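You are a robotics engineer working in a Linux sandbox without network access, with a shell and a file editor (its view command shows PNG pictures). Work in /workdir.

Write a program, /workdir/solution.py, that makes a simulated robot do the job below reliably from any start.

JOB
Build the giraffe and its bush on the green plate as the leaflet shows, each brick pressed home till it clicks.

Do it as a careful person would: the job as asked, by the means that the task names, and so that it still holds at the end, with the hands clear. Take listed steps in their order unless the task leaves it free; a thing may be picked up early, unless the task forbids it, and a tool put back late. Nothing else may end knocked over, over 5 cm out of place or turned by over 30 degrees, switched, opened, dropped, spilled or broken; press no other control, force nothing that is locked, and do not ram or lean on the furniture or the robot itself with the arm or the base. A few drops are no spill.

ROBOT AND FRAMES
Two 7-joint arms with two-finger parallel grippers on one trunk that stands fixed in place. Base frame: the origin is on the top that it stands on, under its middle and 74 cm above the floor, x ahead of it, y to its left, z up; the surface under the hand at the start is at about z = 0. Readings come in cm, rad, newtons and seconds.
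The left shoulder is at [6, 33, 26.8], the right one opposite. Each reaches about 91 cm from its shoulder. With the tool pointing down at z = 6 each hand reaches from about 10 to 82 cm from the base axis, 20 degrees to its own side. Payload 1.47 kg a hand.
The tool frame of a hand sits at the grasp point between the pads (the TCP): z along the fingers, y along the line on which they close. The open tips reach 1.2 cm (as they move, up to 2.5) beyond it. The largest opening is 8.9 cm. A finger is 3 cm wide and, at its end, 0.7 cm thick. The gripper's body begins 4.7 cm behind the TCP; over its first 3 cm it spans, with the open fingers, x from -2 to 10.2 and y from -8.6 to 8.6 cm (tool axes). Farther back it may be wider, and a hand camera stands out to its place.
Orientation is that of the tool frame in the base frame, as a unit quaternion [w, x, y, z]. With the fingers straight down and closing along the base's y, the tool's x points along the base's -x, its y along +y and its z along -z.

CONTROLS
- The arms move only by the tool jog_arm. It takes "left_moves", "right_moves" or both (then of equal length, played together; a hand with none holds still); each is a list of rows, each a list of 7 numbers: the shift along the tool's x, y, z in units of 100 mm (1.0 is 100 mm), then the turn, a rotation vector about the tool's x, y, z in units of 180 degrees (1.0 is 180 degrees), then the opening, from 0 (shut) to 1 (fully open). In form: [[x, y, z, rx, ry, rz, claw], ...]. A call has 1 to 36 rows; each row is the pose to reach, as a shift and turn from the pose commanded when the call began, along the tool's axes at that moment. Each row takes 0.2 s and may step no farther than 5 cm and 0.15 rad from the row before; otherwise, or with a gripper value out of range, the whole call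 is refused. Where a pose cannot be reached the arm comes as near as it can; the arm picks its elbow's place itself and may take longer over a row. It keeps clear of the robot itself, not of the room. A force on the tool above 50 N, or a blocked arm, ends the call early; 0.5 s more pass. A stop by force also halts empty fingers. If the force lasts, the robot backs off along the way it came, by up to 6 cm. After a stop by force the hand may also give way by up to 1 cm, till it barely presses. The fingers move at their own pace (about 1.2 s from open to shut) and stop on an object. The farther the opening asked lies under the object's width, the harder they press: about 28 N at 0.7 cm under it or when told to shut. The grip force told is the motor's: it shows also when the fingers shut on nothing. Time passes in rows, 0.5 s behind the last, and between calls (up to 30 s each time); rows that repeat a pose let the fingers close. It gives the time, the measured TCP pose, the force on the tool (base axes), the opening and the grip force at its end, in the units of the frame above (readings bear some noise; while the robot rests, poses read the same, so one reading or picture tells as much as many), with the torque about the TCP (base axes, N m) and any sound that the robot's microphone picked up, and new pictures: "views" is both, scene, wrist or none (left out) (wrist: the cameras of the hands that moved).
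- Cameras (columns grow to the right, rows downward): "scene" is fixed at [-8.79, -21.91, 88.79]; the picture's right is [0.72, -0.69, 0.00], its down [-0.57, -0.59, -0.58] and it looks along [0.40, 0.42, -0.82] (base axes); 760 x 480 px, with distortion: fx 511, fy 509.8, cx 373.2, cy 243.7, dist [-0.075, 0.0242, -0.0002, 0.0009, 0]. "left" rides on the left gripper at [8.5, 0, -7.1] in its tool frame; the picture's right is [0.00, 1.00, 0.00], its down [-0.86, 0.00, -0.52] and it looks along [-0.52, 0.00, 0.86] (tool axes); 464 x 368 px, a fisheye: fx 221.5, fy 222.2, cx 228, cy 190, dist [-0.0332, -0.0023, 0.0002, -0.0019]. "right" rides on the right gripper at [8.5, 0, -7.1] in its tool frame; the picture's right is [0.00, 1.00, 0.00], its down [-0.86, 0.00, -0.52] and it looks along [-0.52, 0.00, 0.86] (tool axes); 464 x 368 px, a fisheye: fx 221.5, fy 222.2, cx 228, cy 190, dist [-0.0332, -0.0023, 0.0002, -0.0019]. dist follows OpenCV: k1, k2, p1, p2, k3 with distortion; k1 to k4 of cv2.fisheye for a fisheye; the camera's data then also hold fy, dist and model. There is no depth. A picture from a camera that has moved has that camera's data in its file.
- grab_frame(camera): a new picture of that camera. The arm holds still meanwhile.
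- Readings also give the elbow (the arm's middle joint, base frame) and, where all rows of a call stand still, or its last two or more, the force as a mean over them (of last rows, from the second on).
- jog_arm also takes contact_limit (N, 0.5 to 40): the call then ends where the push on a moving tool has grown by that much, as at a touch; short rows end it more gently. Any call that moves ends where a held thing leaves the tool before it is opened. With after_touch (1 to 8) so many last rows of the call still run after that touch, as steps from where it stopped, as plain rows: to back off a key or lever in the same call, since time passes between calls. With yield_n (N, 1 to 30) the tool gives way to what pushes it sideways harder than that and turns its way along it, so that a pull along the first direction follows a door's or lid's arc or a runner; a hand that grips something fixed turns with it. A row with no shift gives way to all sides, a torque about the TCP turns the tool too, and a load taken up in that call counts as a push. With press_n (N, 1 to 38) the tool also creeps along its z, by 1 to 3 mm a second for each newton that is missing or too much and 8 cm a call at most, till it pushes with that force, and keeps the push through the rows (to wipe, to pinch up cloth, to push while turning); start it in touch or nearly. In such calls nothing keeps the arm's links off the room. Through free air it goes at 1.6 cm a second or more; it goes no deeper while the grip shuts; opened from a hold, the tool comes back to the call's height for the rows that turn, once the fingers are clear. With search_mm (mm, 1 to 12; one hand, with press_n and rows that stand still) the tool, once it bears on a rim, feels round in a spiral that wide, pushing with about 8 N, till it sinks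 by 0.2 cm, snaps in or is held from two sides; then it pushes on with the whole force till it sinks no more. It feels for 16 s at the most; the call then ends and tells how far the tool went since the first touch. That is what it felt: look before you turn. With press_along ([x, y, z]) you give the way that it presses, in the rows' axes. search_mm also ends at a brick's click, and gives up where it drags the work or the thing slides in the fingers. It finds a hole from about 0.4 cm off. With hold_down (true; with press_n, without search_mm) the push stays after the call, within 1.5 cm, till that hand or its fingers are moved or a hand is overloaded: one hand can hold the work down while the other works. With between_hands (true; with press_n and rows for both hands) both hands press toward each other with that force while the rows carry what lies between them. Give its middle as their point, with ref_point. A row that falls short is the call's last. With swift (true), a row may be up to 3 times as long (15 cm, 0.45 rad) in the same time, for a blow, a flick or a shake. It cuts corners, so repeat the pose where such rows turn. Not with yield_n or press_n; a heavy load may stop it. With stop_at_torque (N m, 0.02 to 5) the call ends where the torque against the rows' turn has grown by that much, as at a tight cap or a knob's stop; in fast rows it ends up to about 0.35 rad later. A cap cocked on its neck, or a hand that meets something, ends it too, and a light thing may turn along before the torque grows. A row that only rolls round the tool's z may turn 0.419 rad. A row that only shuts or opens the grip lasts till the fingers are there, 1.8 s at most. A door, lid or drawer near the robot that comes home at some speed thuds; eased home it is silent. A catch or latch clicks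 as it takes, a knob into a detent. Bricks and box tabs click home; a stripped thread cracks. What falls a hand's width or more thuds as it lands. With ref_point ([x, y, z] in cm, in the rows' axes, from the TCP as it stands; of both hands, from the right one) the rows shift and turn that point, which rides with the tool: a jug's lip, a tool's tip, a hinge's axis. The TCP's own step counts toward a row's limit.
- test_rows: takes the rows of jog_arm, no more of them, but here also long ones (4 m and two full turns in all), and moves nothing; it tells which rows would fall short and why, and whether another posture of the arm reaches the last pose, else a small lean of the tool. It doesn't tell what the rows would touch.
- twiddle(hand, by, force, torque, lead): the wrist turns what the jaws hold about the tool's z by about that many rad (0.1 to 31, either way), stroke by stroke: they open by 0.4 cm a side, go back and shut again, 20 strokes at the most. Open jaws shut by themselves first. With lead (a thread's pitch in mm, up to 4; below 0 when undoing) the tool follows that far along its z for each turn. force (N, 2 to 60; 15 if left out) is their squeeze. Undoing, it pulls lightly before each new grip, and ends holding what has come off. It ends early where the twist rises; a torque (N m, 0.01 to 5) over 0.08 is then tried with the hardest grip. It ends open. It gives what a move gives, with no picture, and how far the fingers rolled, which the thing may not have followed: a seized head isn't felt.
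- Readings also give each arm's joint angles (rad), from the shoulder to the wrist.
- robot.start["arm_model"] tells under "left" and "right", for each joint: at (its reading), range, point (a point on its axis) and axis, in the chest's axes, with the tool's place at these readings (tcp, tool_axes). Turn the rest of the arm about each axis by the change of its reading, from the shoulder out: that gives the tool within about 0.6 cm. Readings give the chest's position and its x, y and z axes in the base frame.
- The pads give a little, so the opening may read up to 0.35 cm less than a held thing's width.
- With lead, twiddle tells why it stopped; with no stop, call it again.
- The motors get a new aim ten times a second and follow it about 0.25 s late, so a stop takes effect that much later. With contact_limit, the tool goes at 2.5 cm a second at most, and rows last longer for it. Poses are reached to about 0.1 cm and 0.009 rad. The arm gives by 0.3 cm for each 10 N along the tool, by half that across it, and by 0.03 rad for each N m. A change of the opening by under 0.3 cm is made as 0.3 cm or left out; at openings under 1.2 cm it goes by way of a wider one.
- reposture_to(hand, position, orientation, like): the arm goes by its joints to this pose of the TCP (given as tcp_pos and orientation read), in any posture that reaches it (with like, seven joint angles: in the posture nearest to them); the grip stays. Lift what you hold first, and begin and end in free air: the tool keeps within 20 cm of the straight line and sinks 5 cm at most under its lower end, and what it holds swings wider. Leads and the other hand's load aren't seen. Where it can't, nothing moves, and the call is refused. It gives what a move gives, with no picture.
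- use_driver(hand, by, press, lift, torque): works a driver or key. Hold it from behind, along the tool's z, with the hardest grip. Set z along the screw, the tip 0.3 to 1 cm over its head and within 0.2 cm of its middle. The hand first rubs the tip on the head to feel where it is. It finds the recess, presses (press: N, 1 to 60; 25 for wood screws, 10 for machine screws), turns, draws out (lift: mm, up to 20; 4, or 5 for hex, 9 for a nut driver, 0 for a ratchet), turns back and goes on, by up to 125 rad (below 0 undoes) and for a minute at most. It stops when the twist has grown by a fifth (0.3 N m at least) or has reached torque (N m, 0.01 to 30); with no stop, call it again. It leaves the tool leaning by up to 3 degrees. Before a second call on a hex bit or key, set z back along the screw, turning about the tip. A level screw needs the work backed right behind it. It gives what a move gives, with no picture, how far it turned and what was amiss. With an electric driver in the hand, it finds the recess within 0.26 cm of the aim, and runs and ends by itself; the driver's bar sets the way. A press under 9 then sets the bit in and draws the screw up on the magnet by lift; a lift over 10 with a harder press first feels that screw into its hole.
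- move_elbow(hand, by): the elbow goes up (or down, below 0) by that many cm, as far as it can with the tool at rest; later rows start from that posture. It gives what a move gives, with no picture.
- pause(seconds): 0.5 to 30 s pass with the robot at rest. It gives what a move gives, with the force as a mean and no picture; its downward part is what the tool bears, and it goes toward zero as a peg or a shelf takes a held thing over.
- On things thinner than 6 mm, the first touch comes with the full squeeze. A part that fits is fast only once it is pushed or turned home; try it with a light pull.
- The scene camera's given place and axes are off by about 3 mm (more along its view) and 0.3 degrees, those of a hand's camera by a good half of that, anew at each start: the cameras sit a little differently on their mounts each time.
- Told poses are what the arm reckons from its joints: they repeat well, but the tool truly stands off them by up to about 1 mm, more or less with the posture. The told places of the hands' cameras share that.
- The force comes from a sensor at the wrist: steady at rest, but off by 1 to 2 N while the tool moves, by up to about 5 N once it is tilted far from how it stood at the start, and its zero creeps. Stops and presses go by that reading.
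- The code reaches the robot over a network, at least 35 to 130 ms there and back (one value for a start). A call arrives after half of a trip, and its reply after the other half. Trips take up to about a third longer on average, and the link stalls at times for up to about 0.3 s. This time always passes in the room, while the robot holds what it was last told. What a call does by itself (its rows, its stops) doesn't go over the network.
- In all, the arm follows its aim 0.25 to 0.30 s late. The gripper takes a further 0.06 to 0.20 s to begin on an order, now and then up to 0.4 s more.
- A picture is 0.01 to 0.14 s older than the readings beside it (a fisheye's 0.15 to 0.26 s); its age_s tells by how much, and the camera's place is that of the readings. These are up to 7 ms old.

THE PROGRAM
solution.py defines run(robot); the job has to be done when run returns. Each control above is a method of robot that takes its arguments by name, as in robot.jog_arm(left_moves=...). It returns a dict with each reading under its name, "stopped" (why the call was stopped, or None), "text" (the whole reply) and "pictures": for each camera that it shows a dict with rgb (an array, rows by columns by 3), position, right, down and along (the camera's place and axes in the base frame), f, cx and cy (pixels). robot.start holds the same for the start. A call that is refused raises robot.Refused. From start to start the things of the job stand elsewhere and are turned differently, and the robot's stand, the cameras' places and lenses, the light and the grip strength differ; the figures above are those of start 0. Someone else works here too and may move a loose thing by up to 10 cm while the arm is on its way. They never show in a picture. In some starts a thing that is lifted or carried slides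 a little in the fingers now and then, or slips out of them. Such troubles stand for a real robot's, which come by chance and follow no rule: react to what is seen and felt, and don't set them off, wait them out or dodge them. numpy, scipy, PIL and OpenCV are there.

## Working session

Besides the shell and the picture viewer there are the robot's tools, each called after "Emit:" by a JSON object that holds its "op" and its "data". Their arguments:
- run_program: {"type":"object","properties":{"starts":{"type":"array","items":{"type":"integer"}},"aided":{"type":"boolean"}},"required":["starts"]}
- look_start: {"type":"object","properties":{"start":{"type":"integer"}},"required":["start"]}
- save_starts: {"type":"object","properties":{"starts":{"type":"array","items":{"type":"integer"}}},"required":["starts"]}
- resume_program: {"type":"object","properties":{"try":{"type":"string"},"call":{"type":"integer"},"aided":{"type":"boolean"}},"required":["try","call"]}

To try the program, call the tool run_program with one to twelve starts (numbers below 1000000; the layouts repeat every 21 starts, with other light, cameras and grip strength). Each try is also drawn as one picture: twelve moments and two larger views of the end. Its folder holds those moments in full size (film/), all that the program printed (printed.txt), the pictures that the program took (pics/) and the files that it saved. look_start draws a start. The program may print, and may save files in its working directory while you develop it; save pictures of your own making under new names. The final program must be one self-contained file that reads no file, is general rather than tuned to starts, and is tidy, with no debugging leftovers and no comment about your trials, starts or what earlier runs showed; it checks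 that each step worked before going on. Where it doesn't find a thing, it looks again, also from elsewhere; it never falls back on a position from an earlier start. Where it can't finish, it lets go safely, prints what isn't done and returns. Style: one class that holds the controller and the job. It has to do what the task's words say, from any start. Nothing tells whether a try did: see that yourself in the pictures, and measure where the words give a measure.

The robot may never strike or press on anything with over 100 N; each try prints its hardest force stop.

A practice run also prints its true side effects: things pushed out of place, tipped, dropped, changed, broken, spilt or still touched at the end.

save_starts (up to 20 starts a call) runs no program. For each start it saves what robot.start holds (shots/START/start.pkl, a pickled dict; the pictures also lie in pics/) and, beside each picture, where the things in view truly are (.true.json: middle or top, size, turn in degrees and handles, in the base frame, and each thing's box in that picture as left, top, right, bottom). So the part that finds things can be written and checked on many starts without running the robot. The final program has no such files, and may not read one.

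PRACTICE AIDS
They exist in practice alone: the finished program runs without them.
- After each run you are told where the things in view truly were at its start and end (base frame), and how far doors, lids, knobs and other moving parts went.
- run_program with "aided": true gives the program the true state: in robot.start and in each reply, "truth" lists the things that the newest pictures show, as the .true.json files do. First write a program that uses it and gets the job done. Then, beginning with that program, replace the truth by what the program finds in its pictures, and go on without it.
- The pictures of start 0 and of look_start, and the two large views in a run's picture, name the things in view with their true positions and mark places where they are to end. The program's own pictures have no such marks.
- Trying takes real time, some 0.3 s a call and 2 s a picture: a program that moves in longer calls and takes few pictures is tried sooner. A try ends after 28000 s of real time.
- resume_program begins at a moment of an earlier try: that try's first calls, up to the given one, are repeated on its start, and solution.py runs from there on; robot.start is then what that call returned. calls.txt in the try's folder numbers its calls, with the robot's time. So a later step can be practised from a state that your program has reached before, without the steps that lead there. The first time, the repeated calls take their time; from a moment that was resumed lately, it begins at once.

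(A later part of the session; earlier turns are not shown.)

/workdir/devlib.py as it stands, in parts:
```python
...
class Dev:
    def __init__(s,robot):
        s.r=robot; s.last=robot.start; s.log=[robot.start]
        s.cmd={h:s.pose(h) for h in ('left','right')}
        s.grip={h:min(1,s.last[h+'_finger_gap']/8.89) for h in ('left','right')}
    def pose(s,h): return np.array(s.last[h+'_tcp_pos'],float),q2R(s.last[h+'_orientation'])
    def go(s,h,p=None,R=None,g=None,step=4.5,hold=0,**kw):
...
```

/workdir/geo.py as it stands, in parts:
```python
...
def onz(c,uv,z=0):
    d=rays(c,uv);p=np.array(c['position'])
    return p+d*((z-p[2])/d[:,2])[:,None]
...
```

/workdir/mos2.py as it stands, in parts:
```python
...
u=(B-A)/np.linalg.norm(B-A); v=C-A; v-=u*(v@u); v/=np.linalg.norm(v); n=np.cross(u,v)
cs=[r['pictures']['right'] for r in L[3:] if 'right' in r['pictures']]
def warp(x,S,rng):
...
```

View /workdir/v/a.png

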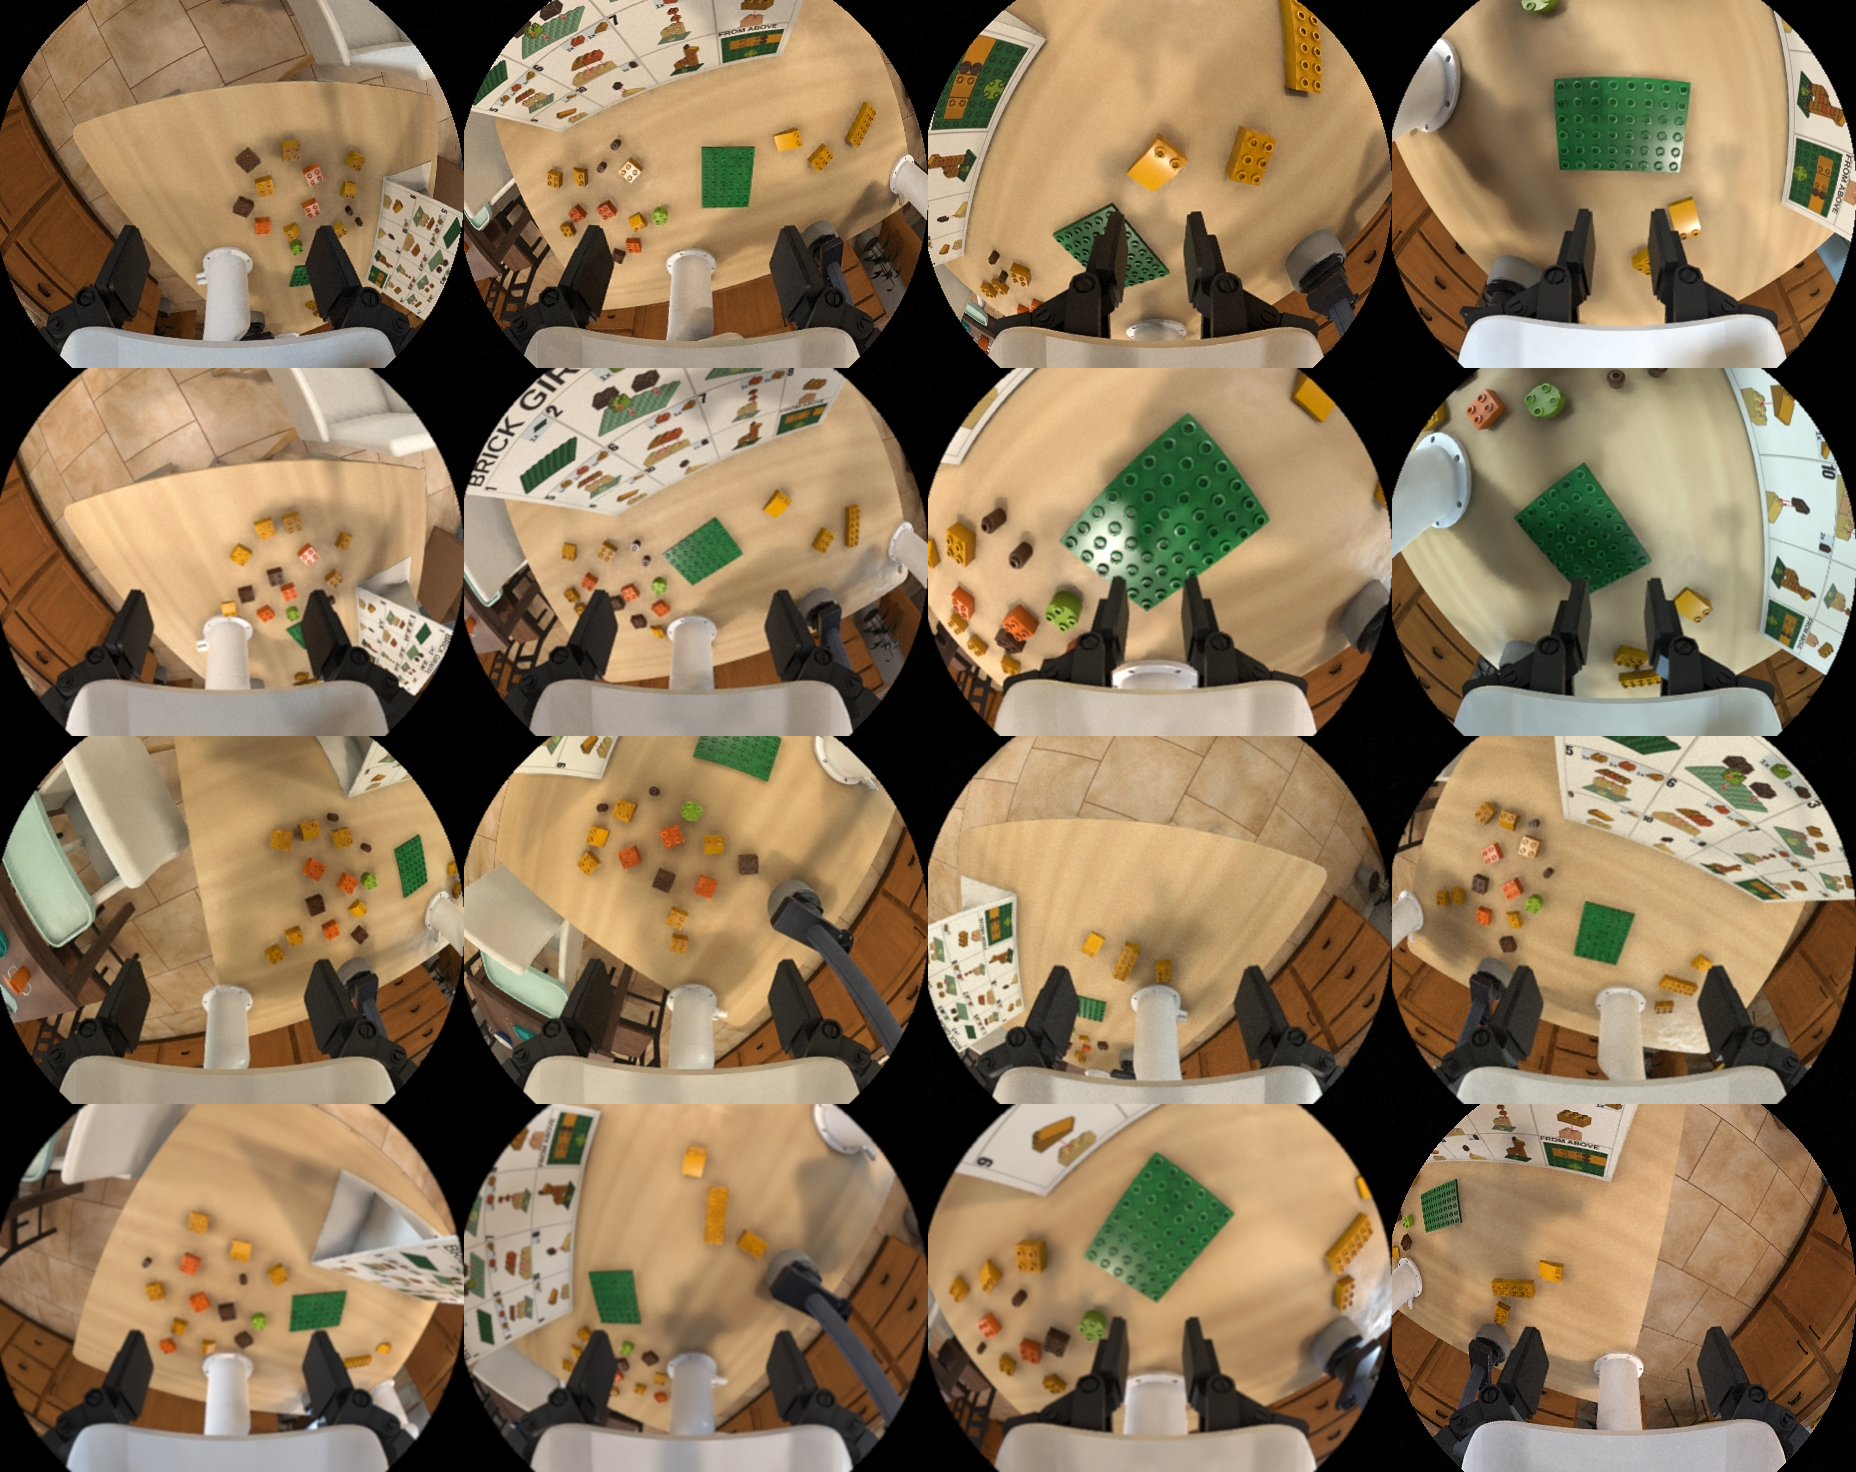

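```bash
mkdir -p /workdir/src; cd /workdir; cat > src/00_head.py <<'E'
"""Builds the brick giraffe and its bush on the green plate.

Lengths are in cm, angles in rad, and a pose is a 4 x 4 matrix. A brick's frame
lies in the middle of its underside, z through the studs, x along its length
(downhill on a sloped brick).
"""
from itertools import product
from types import SimpleNamespace as Record

import cv2
import numpy as np
from scipy.spatial.transform import Rotation

PITCH, LAYER, PLATE = 1.6, 1.92, 0.64
STUD_HEIGHT, STUD_RADIUS, STUD_BORE = 0.44, 0.47, 0.30
PLAY, LIP = 0.015, 0.5

# Studs along, studs across, form.
SHAPES = {
    "plate": (8, 6, "box"), "2x2": (2, 2, "box"), "2x3": (3, 2, "box"), "2x6": (6, 2, "box"),
    "2x2 slope": (2, 2, "slope"), "2x3 slope": (3, 2, "slope"),
    "2x2 round": (2, 2, "round"), "1x1 round": (1, 1, "round"),
}


class GiraffeBuilder:
E
cat > src/10_geom.py <<'E'
    # ---------------------------------------------------------------- geometry

    @staticmethod
    def pose(place=(0, 0, 0), turn=(0, 0, 0)):
        """The pose with that origin and that rotation vector."""
        pose = np.eye(4)
        pose[:3, :3] = cv2.Rodrigues(np.array(turn, float))[0]
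        pose[:3, 3] = place
        return pose

    @staticmethod
    def carry(pose, points):
        """Points of a pose's frame, in the frame around it."""
        return np.asarray(points) @ pose[:3, :3].T + pose[:3, 3]

    @staticmethod
    def within(pose, points):
        """Points of the frame around a pose, in the pose's frame."""
        return (np.asarray(points) - pose[:3, 3]) @ pose[:3, :3]

    @staticmethod
    def wrap(angle):
        return (angle + np.pi) % (2 * np.pi) - np.pi

    @staticmethod
    def yaw(pose):
        return np.arctan2(pose[1, 0], pose[0, 0])

    @staticmethod
    def line(a, b, weight=1.0, step=0.2):
        """Edge samples (point, tangent, weight) along a line, short of its ends."""
        a, b = np.array(a, float), np.array(b, float)
        length = np.linalg.norm(b - a)
        along = np.linspace(0.14, length - 0.14, max(2, int(length / step)))[:, None]
        tangent = (b - a) / length
        return np.hstack([a + along * tangent, np.tile([*tangent, weight], (len(along), 1))])

    @staticmethod
    def ring(middle, radius, count, weight=1.0):
        """Edge samples round a level circle."""
        angle = (np.arange(count) + 0.5) * 2 * np.pi / count
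        cos, sin, zero = np.cos(angle), np.sin(angle), np.zeros(count)
        return np.c_[middle + radius * np.c_[cos, sin, zero], -sin, cos, zero, zero + weight]

    def make_shape(self, name):
        """The solid and the edges of one kind of brick."""
        long, wide, form = SHAPES[name]
        x, y = long * PITCH / 2 - PLAY, wide * PITCH / 2 - PLAY
        top = PLATE if name == "plate" else LAYER
        studs = np.array([[(i - (long - 1) / 2) * PITCH, (j - (wide - 1) / 2) * PITCH, top + STUD_HEIGHT]
                          for i in range(1 if form == "slope" else long) for j in range(wide)])
        edges, planes = [], [[0, 1, 0, y], [0, -1, 0, y]]
        if form == "round":
            edges = [self.ring([0, 0, z], x, 24 * long) for z in (0, top)]
            corners = np.vstack(edges)[:, :3]
            planes = [[*normal, x] for normal in self.ring([0, 0, 0], 1, 32)[:, :3]]
            planes += [[0, 0, 1, top], [0, 0, -1, 0]]
        else:
            profile = [(-x, 0), (x, 0), (x, top), (-x, top)]
            if form == "slope":
                profile[2:3] = [(x, LIP), (PITCH - PLAY - x, top)]
            for (ax, az), (bx, bz) in zip(profile, profile[1:] + profile[:1]):
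                edges += [self.line((ax, side, az), (bx, side, bz)) for side in (-y, y)]
                edges.append(self.line((ax, -y, az), (ax, y, az)))
                normal = np.array([bz - az, 0, ax - bx]) / np.hypot(bz - az, ax - bx)
                planes.append([*normal, normal @ (ax, 0, az)])
            corners = np.array([(px, side, pz) for px, pz in profile for side in (-y, y)])
        edges += [self.ring(stud, STUD_BORE, 10, 0.3) for stud in studs]
        rims = np.vstack([self.ring(stud, STUD_RADIUS, 10)[:, :3] for stud in studs])
        return Record(name=name, form=form, half=np.array([x, y]), top=top, studs=studs, corners=corners,
                      outline=np.vstack([corners, rims]), planes=np.array(planes, float), edges=np.vstack(edges))

E
cat > src/20_fit.py <<'E'
    # ------------------------------------------------- fitting models to edges

    def project(self, view, points):
        """Where points of the base frame lie in a hand camera's picture."""
        seen = self.within(view.eye, points)
        aside = np.hypot(seen[..., 0], seen[..., 1]) + 1e-9
        angle = np.minimum(np.arctan2(aside, seen[..., 2]), 1.5)
        radius = angle * np.polyval([*view.dist[::-1], 1], angle ** 2)
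        return seen[..., :2] * (radius / aside)[..., None] * view.focal + view.centre

    def back_project(self, view, pixels, height):
        """Where the rays of these pixels meet a level plane."""
        flat = (np.asarray(pixels, float) - view.centre) / view.focal
        radius = np.linalg.norm(flat, axis=-1, keepdims=True) + 1e-9
        angle = radius
        for _ in range(6):
            angle = radius / np.polyval([*view.dist[::-1], 1], np.minimum(angle, 1.4) ** 2)
        ray = np.concatenate([flat / radius * np.sin(angle), np.cos(angle)], -1) @ view.eye[:3, :3].T
        return view.eye[:3, 3] + ray * (height - view.eye[2, 3]) / np.minimum(ray[..., 2:], -1e-3)

    @staticmethod
    def sample(image, pixels, mode=cv2.INTER_NEAREST):
        """An image's values at pixels given in an array of any shape; zero outside."""
        flat = pixels.reshape(-1, 2).astype(np.float32)
        grid = np.vstack([flat, np.zeros((1024 - len(flat) % 1024, 2), np.float32)]).reshape(-1, 1024, 2)
        values = cv2.remap(image, grid, None, mode).reshape(-1, *image.shape[2:])
        return values[:len(flat)].reshape(pixels.shape[:-1] + image.shape[2:])

    def hidden(self, view, points, shape, pose):
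        """Which points a brick hides from the camera."""
        start = self.within(pose, points)
        way = self.within(pose, view.eye[:3, 3]) - start
        room = shape.planes[:, 3] - 0.012 - start @ shape.planes[:, :3].T
        rate = way @ shape.planes[:, :3].T + 1e-12
        enter = np.where(rate < 0, room / rate, 0).max(1)
        leave = np.where(rate > 0, room / rate, 1).min(1)
        hidden = np.maximum(enter, 0) < leave
        for share in (0.02, 0.5, 0.95):
            along = (shape.top + share * STUD_HEIGHT - start[:, 2]) / (way[:, 2] + 1e-12)
            crossing = start[:, :2] + along[:, None] * way[:, :2]
            apart = np.linalg.norm(crossing[:, None] - shape.studs[:, :2], axis=2).min(1)
            hidden |= (along > 0) & (along < 1) & (apart < STUD_RADIUS + 0.05)
        return hidden

    def visible_edges(self, view, pose, parts, others, clear):
        """The edge samples of parts (shape, pose within pose) that the view shows."""
        found = []
        for shape, place in parts:
            edges = shape.edges
            if shape.form == "round":
                eye = self.within(pose @ place, view.eye[:3, 3])
                spread = np.arccos(min(1, shape.half[0] / (np.hypot(*eye[:2]) + 1e-9)))
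                for angle in np.arctan2(eye[1], eye[0]) + np.array([-spread, spread]):
                    foot = shape.half[0] * np.array([np.cos(angle), np.sin(angle), 0])
                    edges = np.vstack([edges, self.line(foot, foot + [0, 0, shape.top])])
            found.append(np.c_[self.carry(place, edges[:, :3]), edges[:, 3:6] @ place[:3, :3].T, edges[:, 6]])
        edges = np.vstack(found)
        edges = edges[self.sample(clear, self.project(view, self.carry(pose, edges[:, :3]))) > 0]
        for shape, place in [(shape, pose @ place) for shape, place in parts] + list(others):
            edges = edges[~self.hidden(view, self.carry(pose, edges[:, :3]), shape, place)]
        return edges

    def match_edges(self, view, pose, edges, reach):
        """For each sample: pixels to the nearest edge, its strength, and how the pose moves the sample."""
        pixels = self.project(view, self.carry(pose, edges[:, :3]))
        along = self.project(view, self.carry(pose, edges[:, :3] + 0.01 * edges[:, 3:6])) - pixels
        scale = np.linalg.norm(along, axis=1, keepdims=True) + 1e-9
        along /= scale
        across = along[:, ::-1] * [1, -1]
        steps = np.arange(-reach - 1, reach + 1.1, 0.5)
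        probes = pixels[:, None] + steps[:, None] * across[:, None]
        profile = sum(self.sample(view.smooth, probes + shift * along[:, None], cv2.INTER_CUBIC)
                      for shift in (-0.7, 0, 0.7)) / 3
        slope = np.linalg.norm(profile[:, 2:] - profile[:, :-2], axis=2)
        before, here, after = slope[:, :-2], slope[:, 1:-1], slope[:, 2:]
        steps = steps[2:-2]
        merit = (here > before) * (here >= after) * here / (here + 25) / (1 + (steps / reach) ** 2)
        best = np.arange(len(edges)), merit.argmax(1)
        bend = np.minimum(before[best] - 2 * here[best] + after[best], -1e-6)
        miss = steps[best[1]] + np.clip(0.25 * (before[best] - after[best]) / bend, -0.25, 0.25)
        strength = (merit[best] > 0) * here[best] ** 2 / (here[best] ** 2 + 36)
        moves = np.stack([((self.project(view, self.carry(pose @ nudge, edges[:, :3])) - pixels) * across).sum(1)
                          for nudge in self.nudges], 1) / 1e-4
        return miss, strength, np.minimum(1, scale[:, 0] / 0.06), moves

    def fit(self, view, guess, edges_at, spread, reaches=(4, 2.5, 1.5, 1.5)):
        """Moves a model from guess onto the picture's edges.

        spread tells how far it may be off along and about its own axes. Gives the pose,
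        the share of its edges that were found and the number of samples in sight.
        """
        stiffness = np.diag(1 / np.square(spread))
        change, pose, score, edges = np.zeros(6), guess, 0.0, []
        for reach in reaches:
            edges = edges_at(pose)
            if len(edges) < 12:
                return Record(pose=guess, score=0.0, count=0)
            miss, strength, size, moves = self.match_edges(view, pose, edges, reach)
            worth = edges[:, 6] * size
            step = np.zeros(6)
            for width in reach * np.array([0.8, 0.5, 0.3, 0.25]):
                weight = worth * strength / (1 + ((miss - moves @ step) / width) ** 2) ** 2
                step = np.linalg.solve(moves.T @ (moves * weight[:, None]) + stiffness,
                                       moves.T @ (weight * miss) - stiffness @ change)
            change += step
            pose = guess @ self.pose(change[:3], change[3:])
            score = np.average(strength * np.exp(-((miss - moves @ step) / 0.7) ** 2), weights=worth)
        return Record(pose=pose, score=score, count=len(edges))

E
cat > t1.py <<'E'
import pickle,glob,time
exec(''.join(open(f).read() for f in sorted(glob.glob('src/[012]0*.py'))))
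np.set_printoptions(precision=3,suppress=True,linewidth=200)
B=GiraffeBuilder(); B.nudges=[B.pose(v[:3],v[3:]) for v in 1e-4*np.eye(6)]; B.shapes={n:B.make_shape(n) for n in SHAPES}
def mkview(r,h):
    c=r['pictures'][h]; eye=np.eye(4); eye[:3,:3]=Rotation.from_matrix(np.c_[c['right'],c['down'],c['along']]).as_matrix(); eye[:3,3]=c['position']
    q=r[h+'_orientation']; tool=np.eye(4); tool[:3,:3]=Rotation.from_quat([*q[1:],q[0]]).as_matrix(); tool[:3,3]=r[h+'_tcp_pos']
    clear=np.zeros((368,464),np.uint8); cv2.circle(clear,(228,190),228,1,-1); clear[:3]=0; clear[205:]=0
    return Record(hand=h,rgb=c['rgb'],eye=eye,tool=tool,gap=r[h+'_finger_gap'],dist=np.array(c['dist']),focal=np.array([c['f'],c['fy']]),centre=np.array([c['cx'],c['cy']]),smooth=cv2.GaussianBlur(c['rgb'].astype(np.float32),(0,0),0.6),clear=clear,truth=r.get('truth'))
def views(f):
    L=pickle.load(open(f,'rb'))
    return [mkview(r,h) for i,r in enumerate(L[1:],1) for h in ('left','right') if h in r['pictures'] and np.linalg.norm(np.subtract(r[h+'_tcp_pos'],L[i-1][h+'_tcp_pos']))>.5]
def overlay(v,P,size=520,pad=8,box=None):
    uv=B.project(v,P); c=(uv.max(0)+uv.min(0))/2; w=(uv.max(0)-uv.min(0)).max()+2*pad
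    if box: c=np.array(box[:2]);w=box[2]
    k=size/w; M=np.array([[k,0,size/2-k*c[0]],[0,k,size/2-k*c[1]]])
    im=cv2.warpAffine(v.rgb[...,::-1],M,(size,size),flags=cv2.INTER_CUBIC)
    for p in uv: cv2.circle(im,tuple(np.int32((M@[*p,1])*16)),20,(255,0,255),-1,cv2.LINE_AA,4)
    return im
def sheet(ims,n,name='v/a.png'):
    ims=ims+[ims[0]*0]*(-len(ims)%n); cv2.imwrite(name,np.vstack([np.hstack(ims[i:i+n]) for i in range(0,len(ims),n)]))
if __name__=='__main__':
  ims=[]
  for s in (5,8,19,20):
    for v in views(f'runs/008_start{s}/log.pkl'):
        t=v.truth[0]
        if v.tool[2,3]>20 or 'plate' not in t['name'] or abs(v.tool[2,3]-12)<.5: continue
        g=B.pose([*t['centre'][:2],0],[0,0,np.radians(t['yaw'])])
        out=[]
        for sel in (lambda e:e,lambda e:e[e[:,6]==1],lambda e:e[e[:,6]<1]):
            ea=lambda p:sel(B.visible_edges(v,p,[(B.shapes['plate'],np.eye(4))],[],v.clear))
            f=B.fit(v,g,ea,[1,1,.3,.01,.01,.1],(6,4,2.5,1.5,1.5) if not out else (1.5,1.5,1.5)); out.append(f)
            if len(out)==1:
                d=np.linalg.inv(g)@f.pose; g=f.pose
                ims.append(overlay(v,B.carry(f.pose,ea(f.pose)[:,:3])))
        print(s,v.hand[0],out[0].pose[:3,3],np.degrees(Rotation.from_matrix(d[:3,:3]).as_rotvec()),*[(f.pose[:3,3]-g[:3,3])@v.tool[:3,:3] for f in out[1:]],np.array([f.score for f in out]))
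  sheet(ims[1::6],3)
E
python3 t1.py
```

```text
5 l [25.669 16.31   0.278] [ 0.035 -0.04  -0.311] [-0.     0.002 -0.003] [ 0.005 -0.004 -0.026] [0.826 0.922 0.69 ]
5 l [25.653 16.296  0.296] [-0.08  -0.143 -0.29 ] [-0.004  0.003 -0.002] [ 0.009 -0.006 -0.007] [0.861 0.915 0.81 ]
5 l [25.317 16.206  0.3  ] [-0.121 -0.025 -0.212] [-0.    -0.001 -0.001] [ 0.005 -0.001 -0.014] [0.876 0.899 0.844]
5 l [25.582 16.643  0.315] [ 0.079 -0.008 -0.305] [-0.001  0.002 -0.005] [ 0.02  -0.006 -0.022] [0.873 0.923 0.814]
5 r [25.667 16.424 -0.216] [ 0.015 -0.176  0.157] [-0.001  0.001  0.002] [ 0.005 -0.014 -0.   ] [0.81  0.904 0.623]
5 r [25.656 16.431 -0.218] [-0.123 -0.086  0.099] [-0.005  0.003 -0.003] [ 0.02  -0.    -0.014] [0.772 0.84  0.687]
5 r [25.589 16.382 -0.208] [-0.016  0.009  0.123] [-0.002 -0.001  0.   ] [0.004 0.001 0.001] [0.822 0.884 0.743]
5 r [25.623 16.497 -0.208] [-0.081  0.013  0.036] [-0.003 -0.001 -0.001] [ 0.009  0.01  -0.001] [0.803 0.891 0.693]
8 l [25.84  21.497 -0.591] [-0.27  -0.18  -0.337] [-0.     0.002  0.   ] [ 0.036  0.012 -0.019] [0.722 0.88  0.491]
8 l [21.126 18.355 -0.015] [-0.001 -0.02   0.835] [ 0.029  0.015 -0.001] [-0.025  0.032  0.046] [0.193 0.166 0.258]
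8 l [20.764 18.346 -0.513] [-0.067 -0.13  -0.521] [-0.     0.002  0.001] [-0.001 -0.011  0.009] [0.807 0.917 0.651]
8 l [20.461 18.168 -0.456] [-0.156  0.137 -0.571] [-0.019 -0.023  0.096] [ 0.015 -0.016 -0.024] [0.765 0.87  0.556]
8 r [20.587 18.347 -0.198] [ 0.061  0.049 -0.254] [-0.002 -0.001 -0.001] [-0.006 -0.084  0.064] [0.641 0.746 0.449]
8 r [20.566 18.288 -0.111] [ 0.063  0.04  -0.296] [-0.003 -0.004  0.014] [ 0.025  0.032 -0.045] [0.737 0.786 0.597]
8 r [20.836 18.347 -0.079] [ 0.055 -0.104 -0.297] [0.001 0.002 0.002] [-0.009  0.001  0.035] [0.808 0.924 0.562]
8 r [20.599 18.011 -0.107] [-0.077  0.101 -0.387] [-0.001 -0.001 -0.   ] [-0.002  0.008 -0.046] [0.822 0.936 0.675]
19 l [ 23.002 -21.093  -0.081] [-0.189 -0.111 -0.29 ] [-0.001  0.002  0.001] [ 0.029 -0.021 -0.019] [0.792 0.912 0.569]
19 l [ 23.005 -21.061   0.003] [-0.238 -0.091 -0.279] [-0.002 -0.006 -0.002] [0.021 0.008 0.002] [0.825 0.926 0.698]
19 l [ 22.714 -21.069   0.012] [-0.005  0.057 -0.393] [-0.003 -0.    -0.002] [ 0.007 -0.003 -0.003] [0.844 0.918 0.75 ]
19 l [ 23.057 -20.807  -0.022] [-0.015  0.11  -0.405] [-0.001 -0.001 -0.003] [0.002 0.005 0.009] [0.856 0.925 0.765]
19 r [ 22.833 -21.121   0.276] [-0.11  -0.152 -0.686] [ 0.     0.001 -0.007] [-0.022 -0.021  0.086] [0.748 0.92  0.499]
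19 r [ 22.869 -21.129   0.332] [ 0.091 -0.06  -0.218] [-0.001  0.001 -0.003] [ 0.005 -0.001 -0.012] [0.802 0.875 0.713]
19 r [ 22.883 -21.059   0.308] [-0.155  0.002 -0.152] [-0.001  0.001 -0.005] [ 0.026  0.005 -0.033] [0.788 0.903 0.595]
19 r [ 22.868 -21.147   0.34 ] [ 0.196  0.139 -0.197] [-0.    -0.002 -0.003] [ 0.014  0.008 -0.01 ] [0.765 0.891 0.547]
20 l [29.229 20.649 -0.342] [-0.046 -0.18  -0.647] [-0.002  0.     0.004] [ 0.004 -0.01   0.06 ] [0.629 0.835 0.353]
20 l [29.233 20.611 -0.214] [-0.025 -0.159 -0.669] [-0.     0.003  0.002] [ 0.008 -0.005  0.004] [0.682 0.869 0.442]
20 l [29.483 20.706 -0.291] [ 0.304 -0.204 -0.449] [ 0.001 -0.    -0.008] [-0.013 -0.03   0.071] [0.673 0.862 0.438]
20 l [29.239 20.356 -0.268] [-0.245  0.212 -0.545] [ 0.002  0.001 -0.006] [-0.039 -0.035  0.063] [0.644 0.774 0.433]
20 r [29.506 20.422 -0.256] [-0.024 -0.146 -0.875] [-0.     0.003  0.002] [-0.01  -0.018  0.017] [0.825 0.915 0.7  ]
20 r [29.572 20.368 -0.251] [ 0.182  0.    -0.882] [-0.002  0.006  0.002] [ 0.002 -0.014  0.005] [0.833 0.885 0.787]
20 r [29.257 20.363 -0.239] [ 0.125 -0.089 -1.028] [ 0.001 -0.001  0.008] [ 0.003  0.005 -0.006] [0.843 0.891 0.782]
20 r [29.487 20.662 -0.28 ] [ 0.19  -0.154 -1.029] [-0.002 -0.    -0.003] [ 0.006 -0.003 -0.009] [0.878 0.948 0.793]
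```

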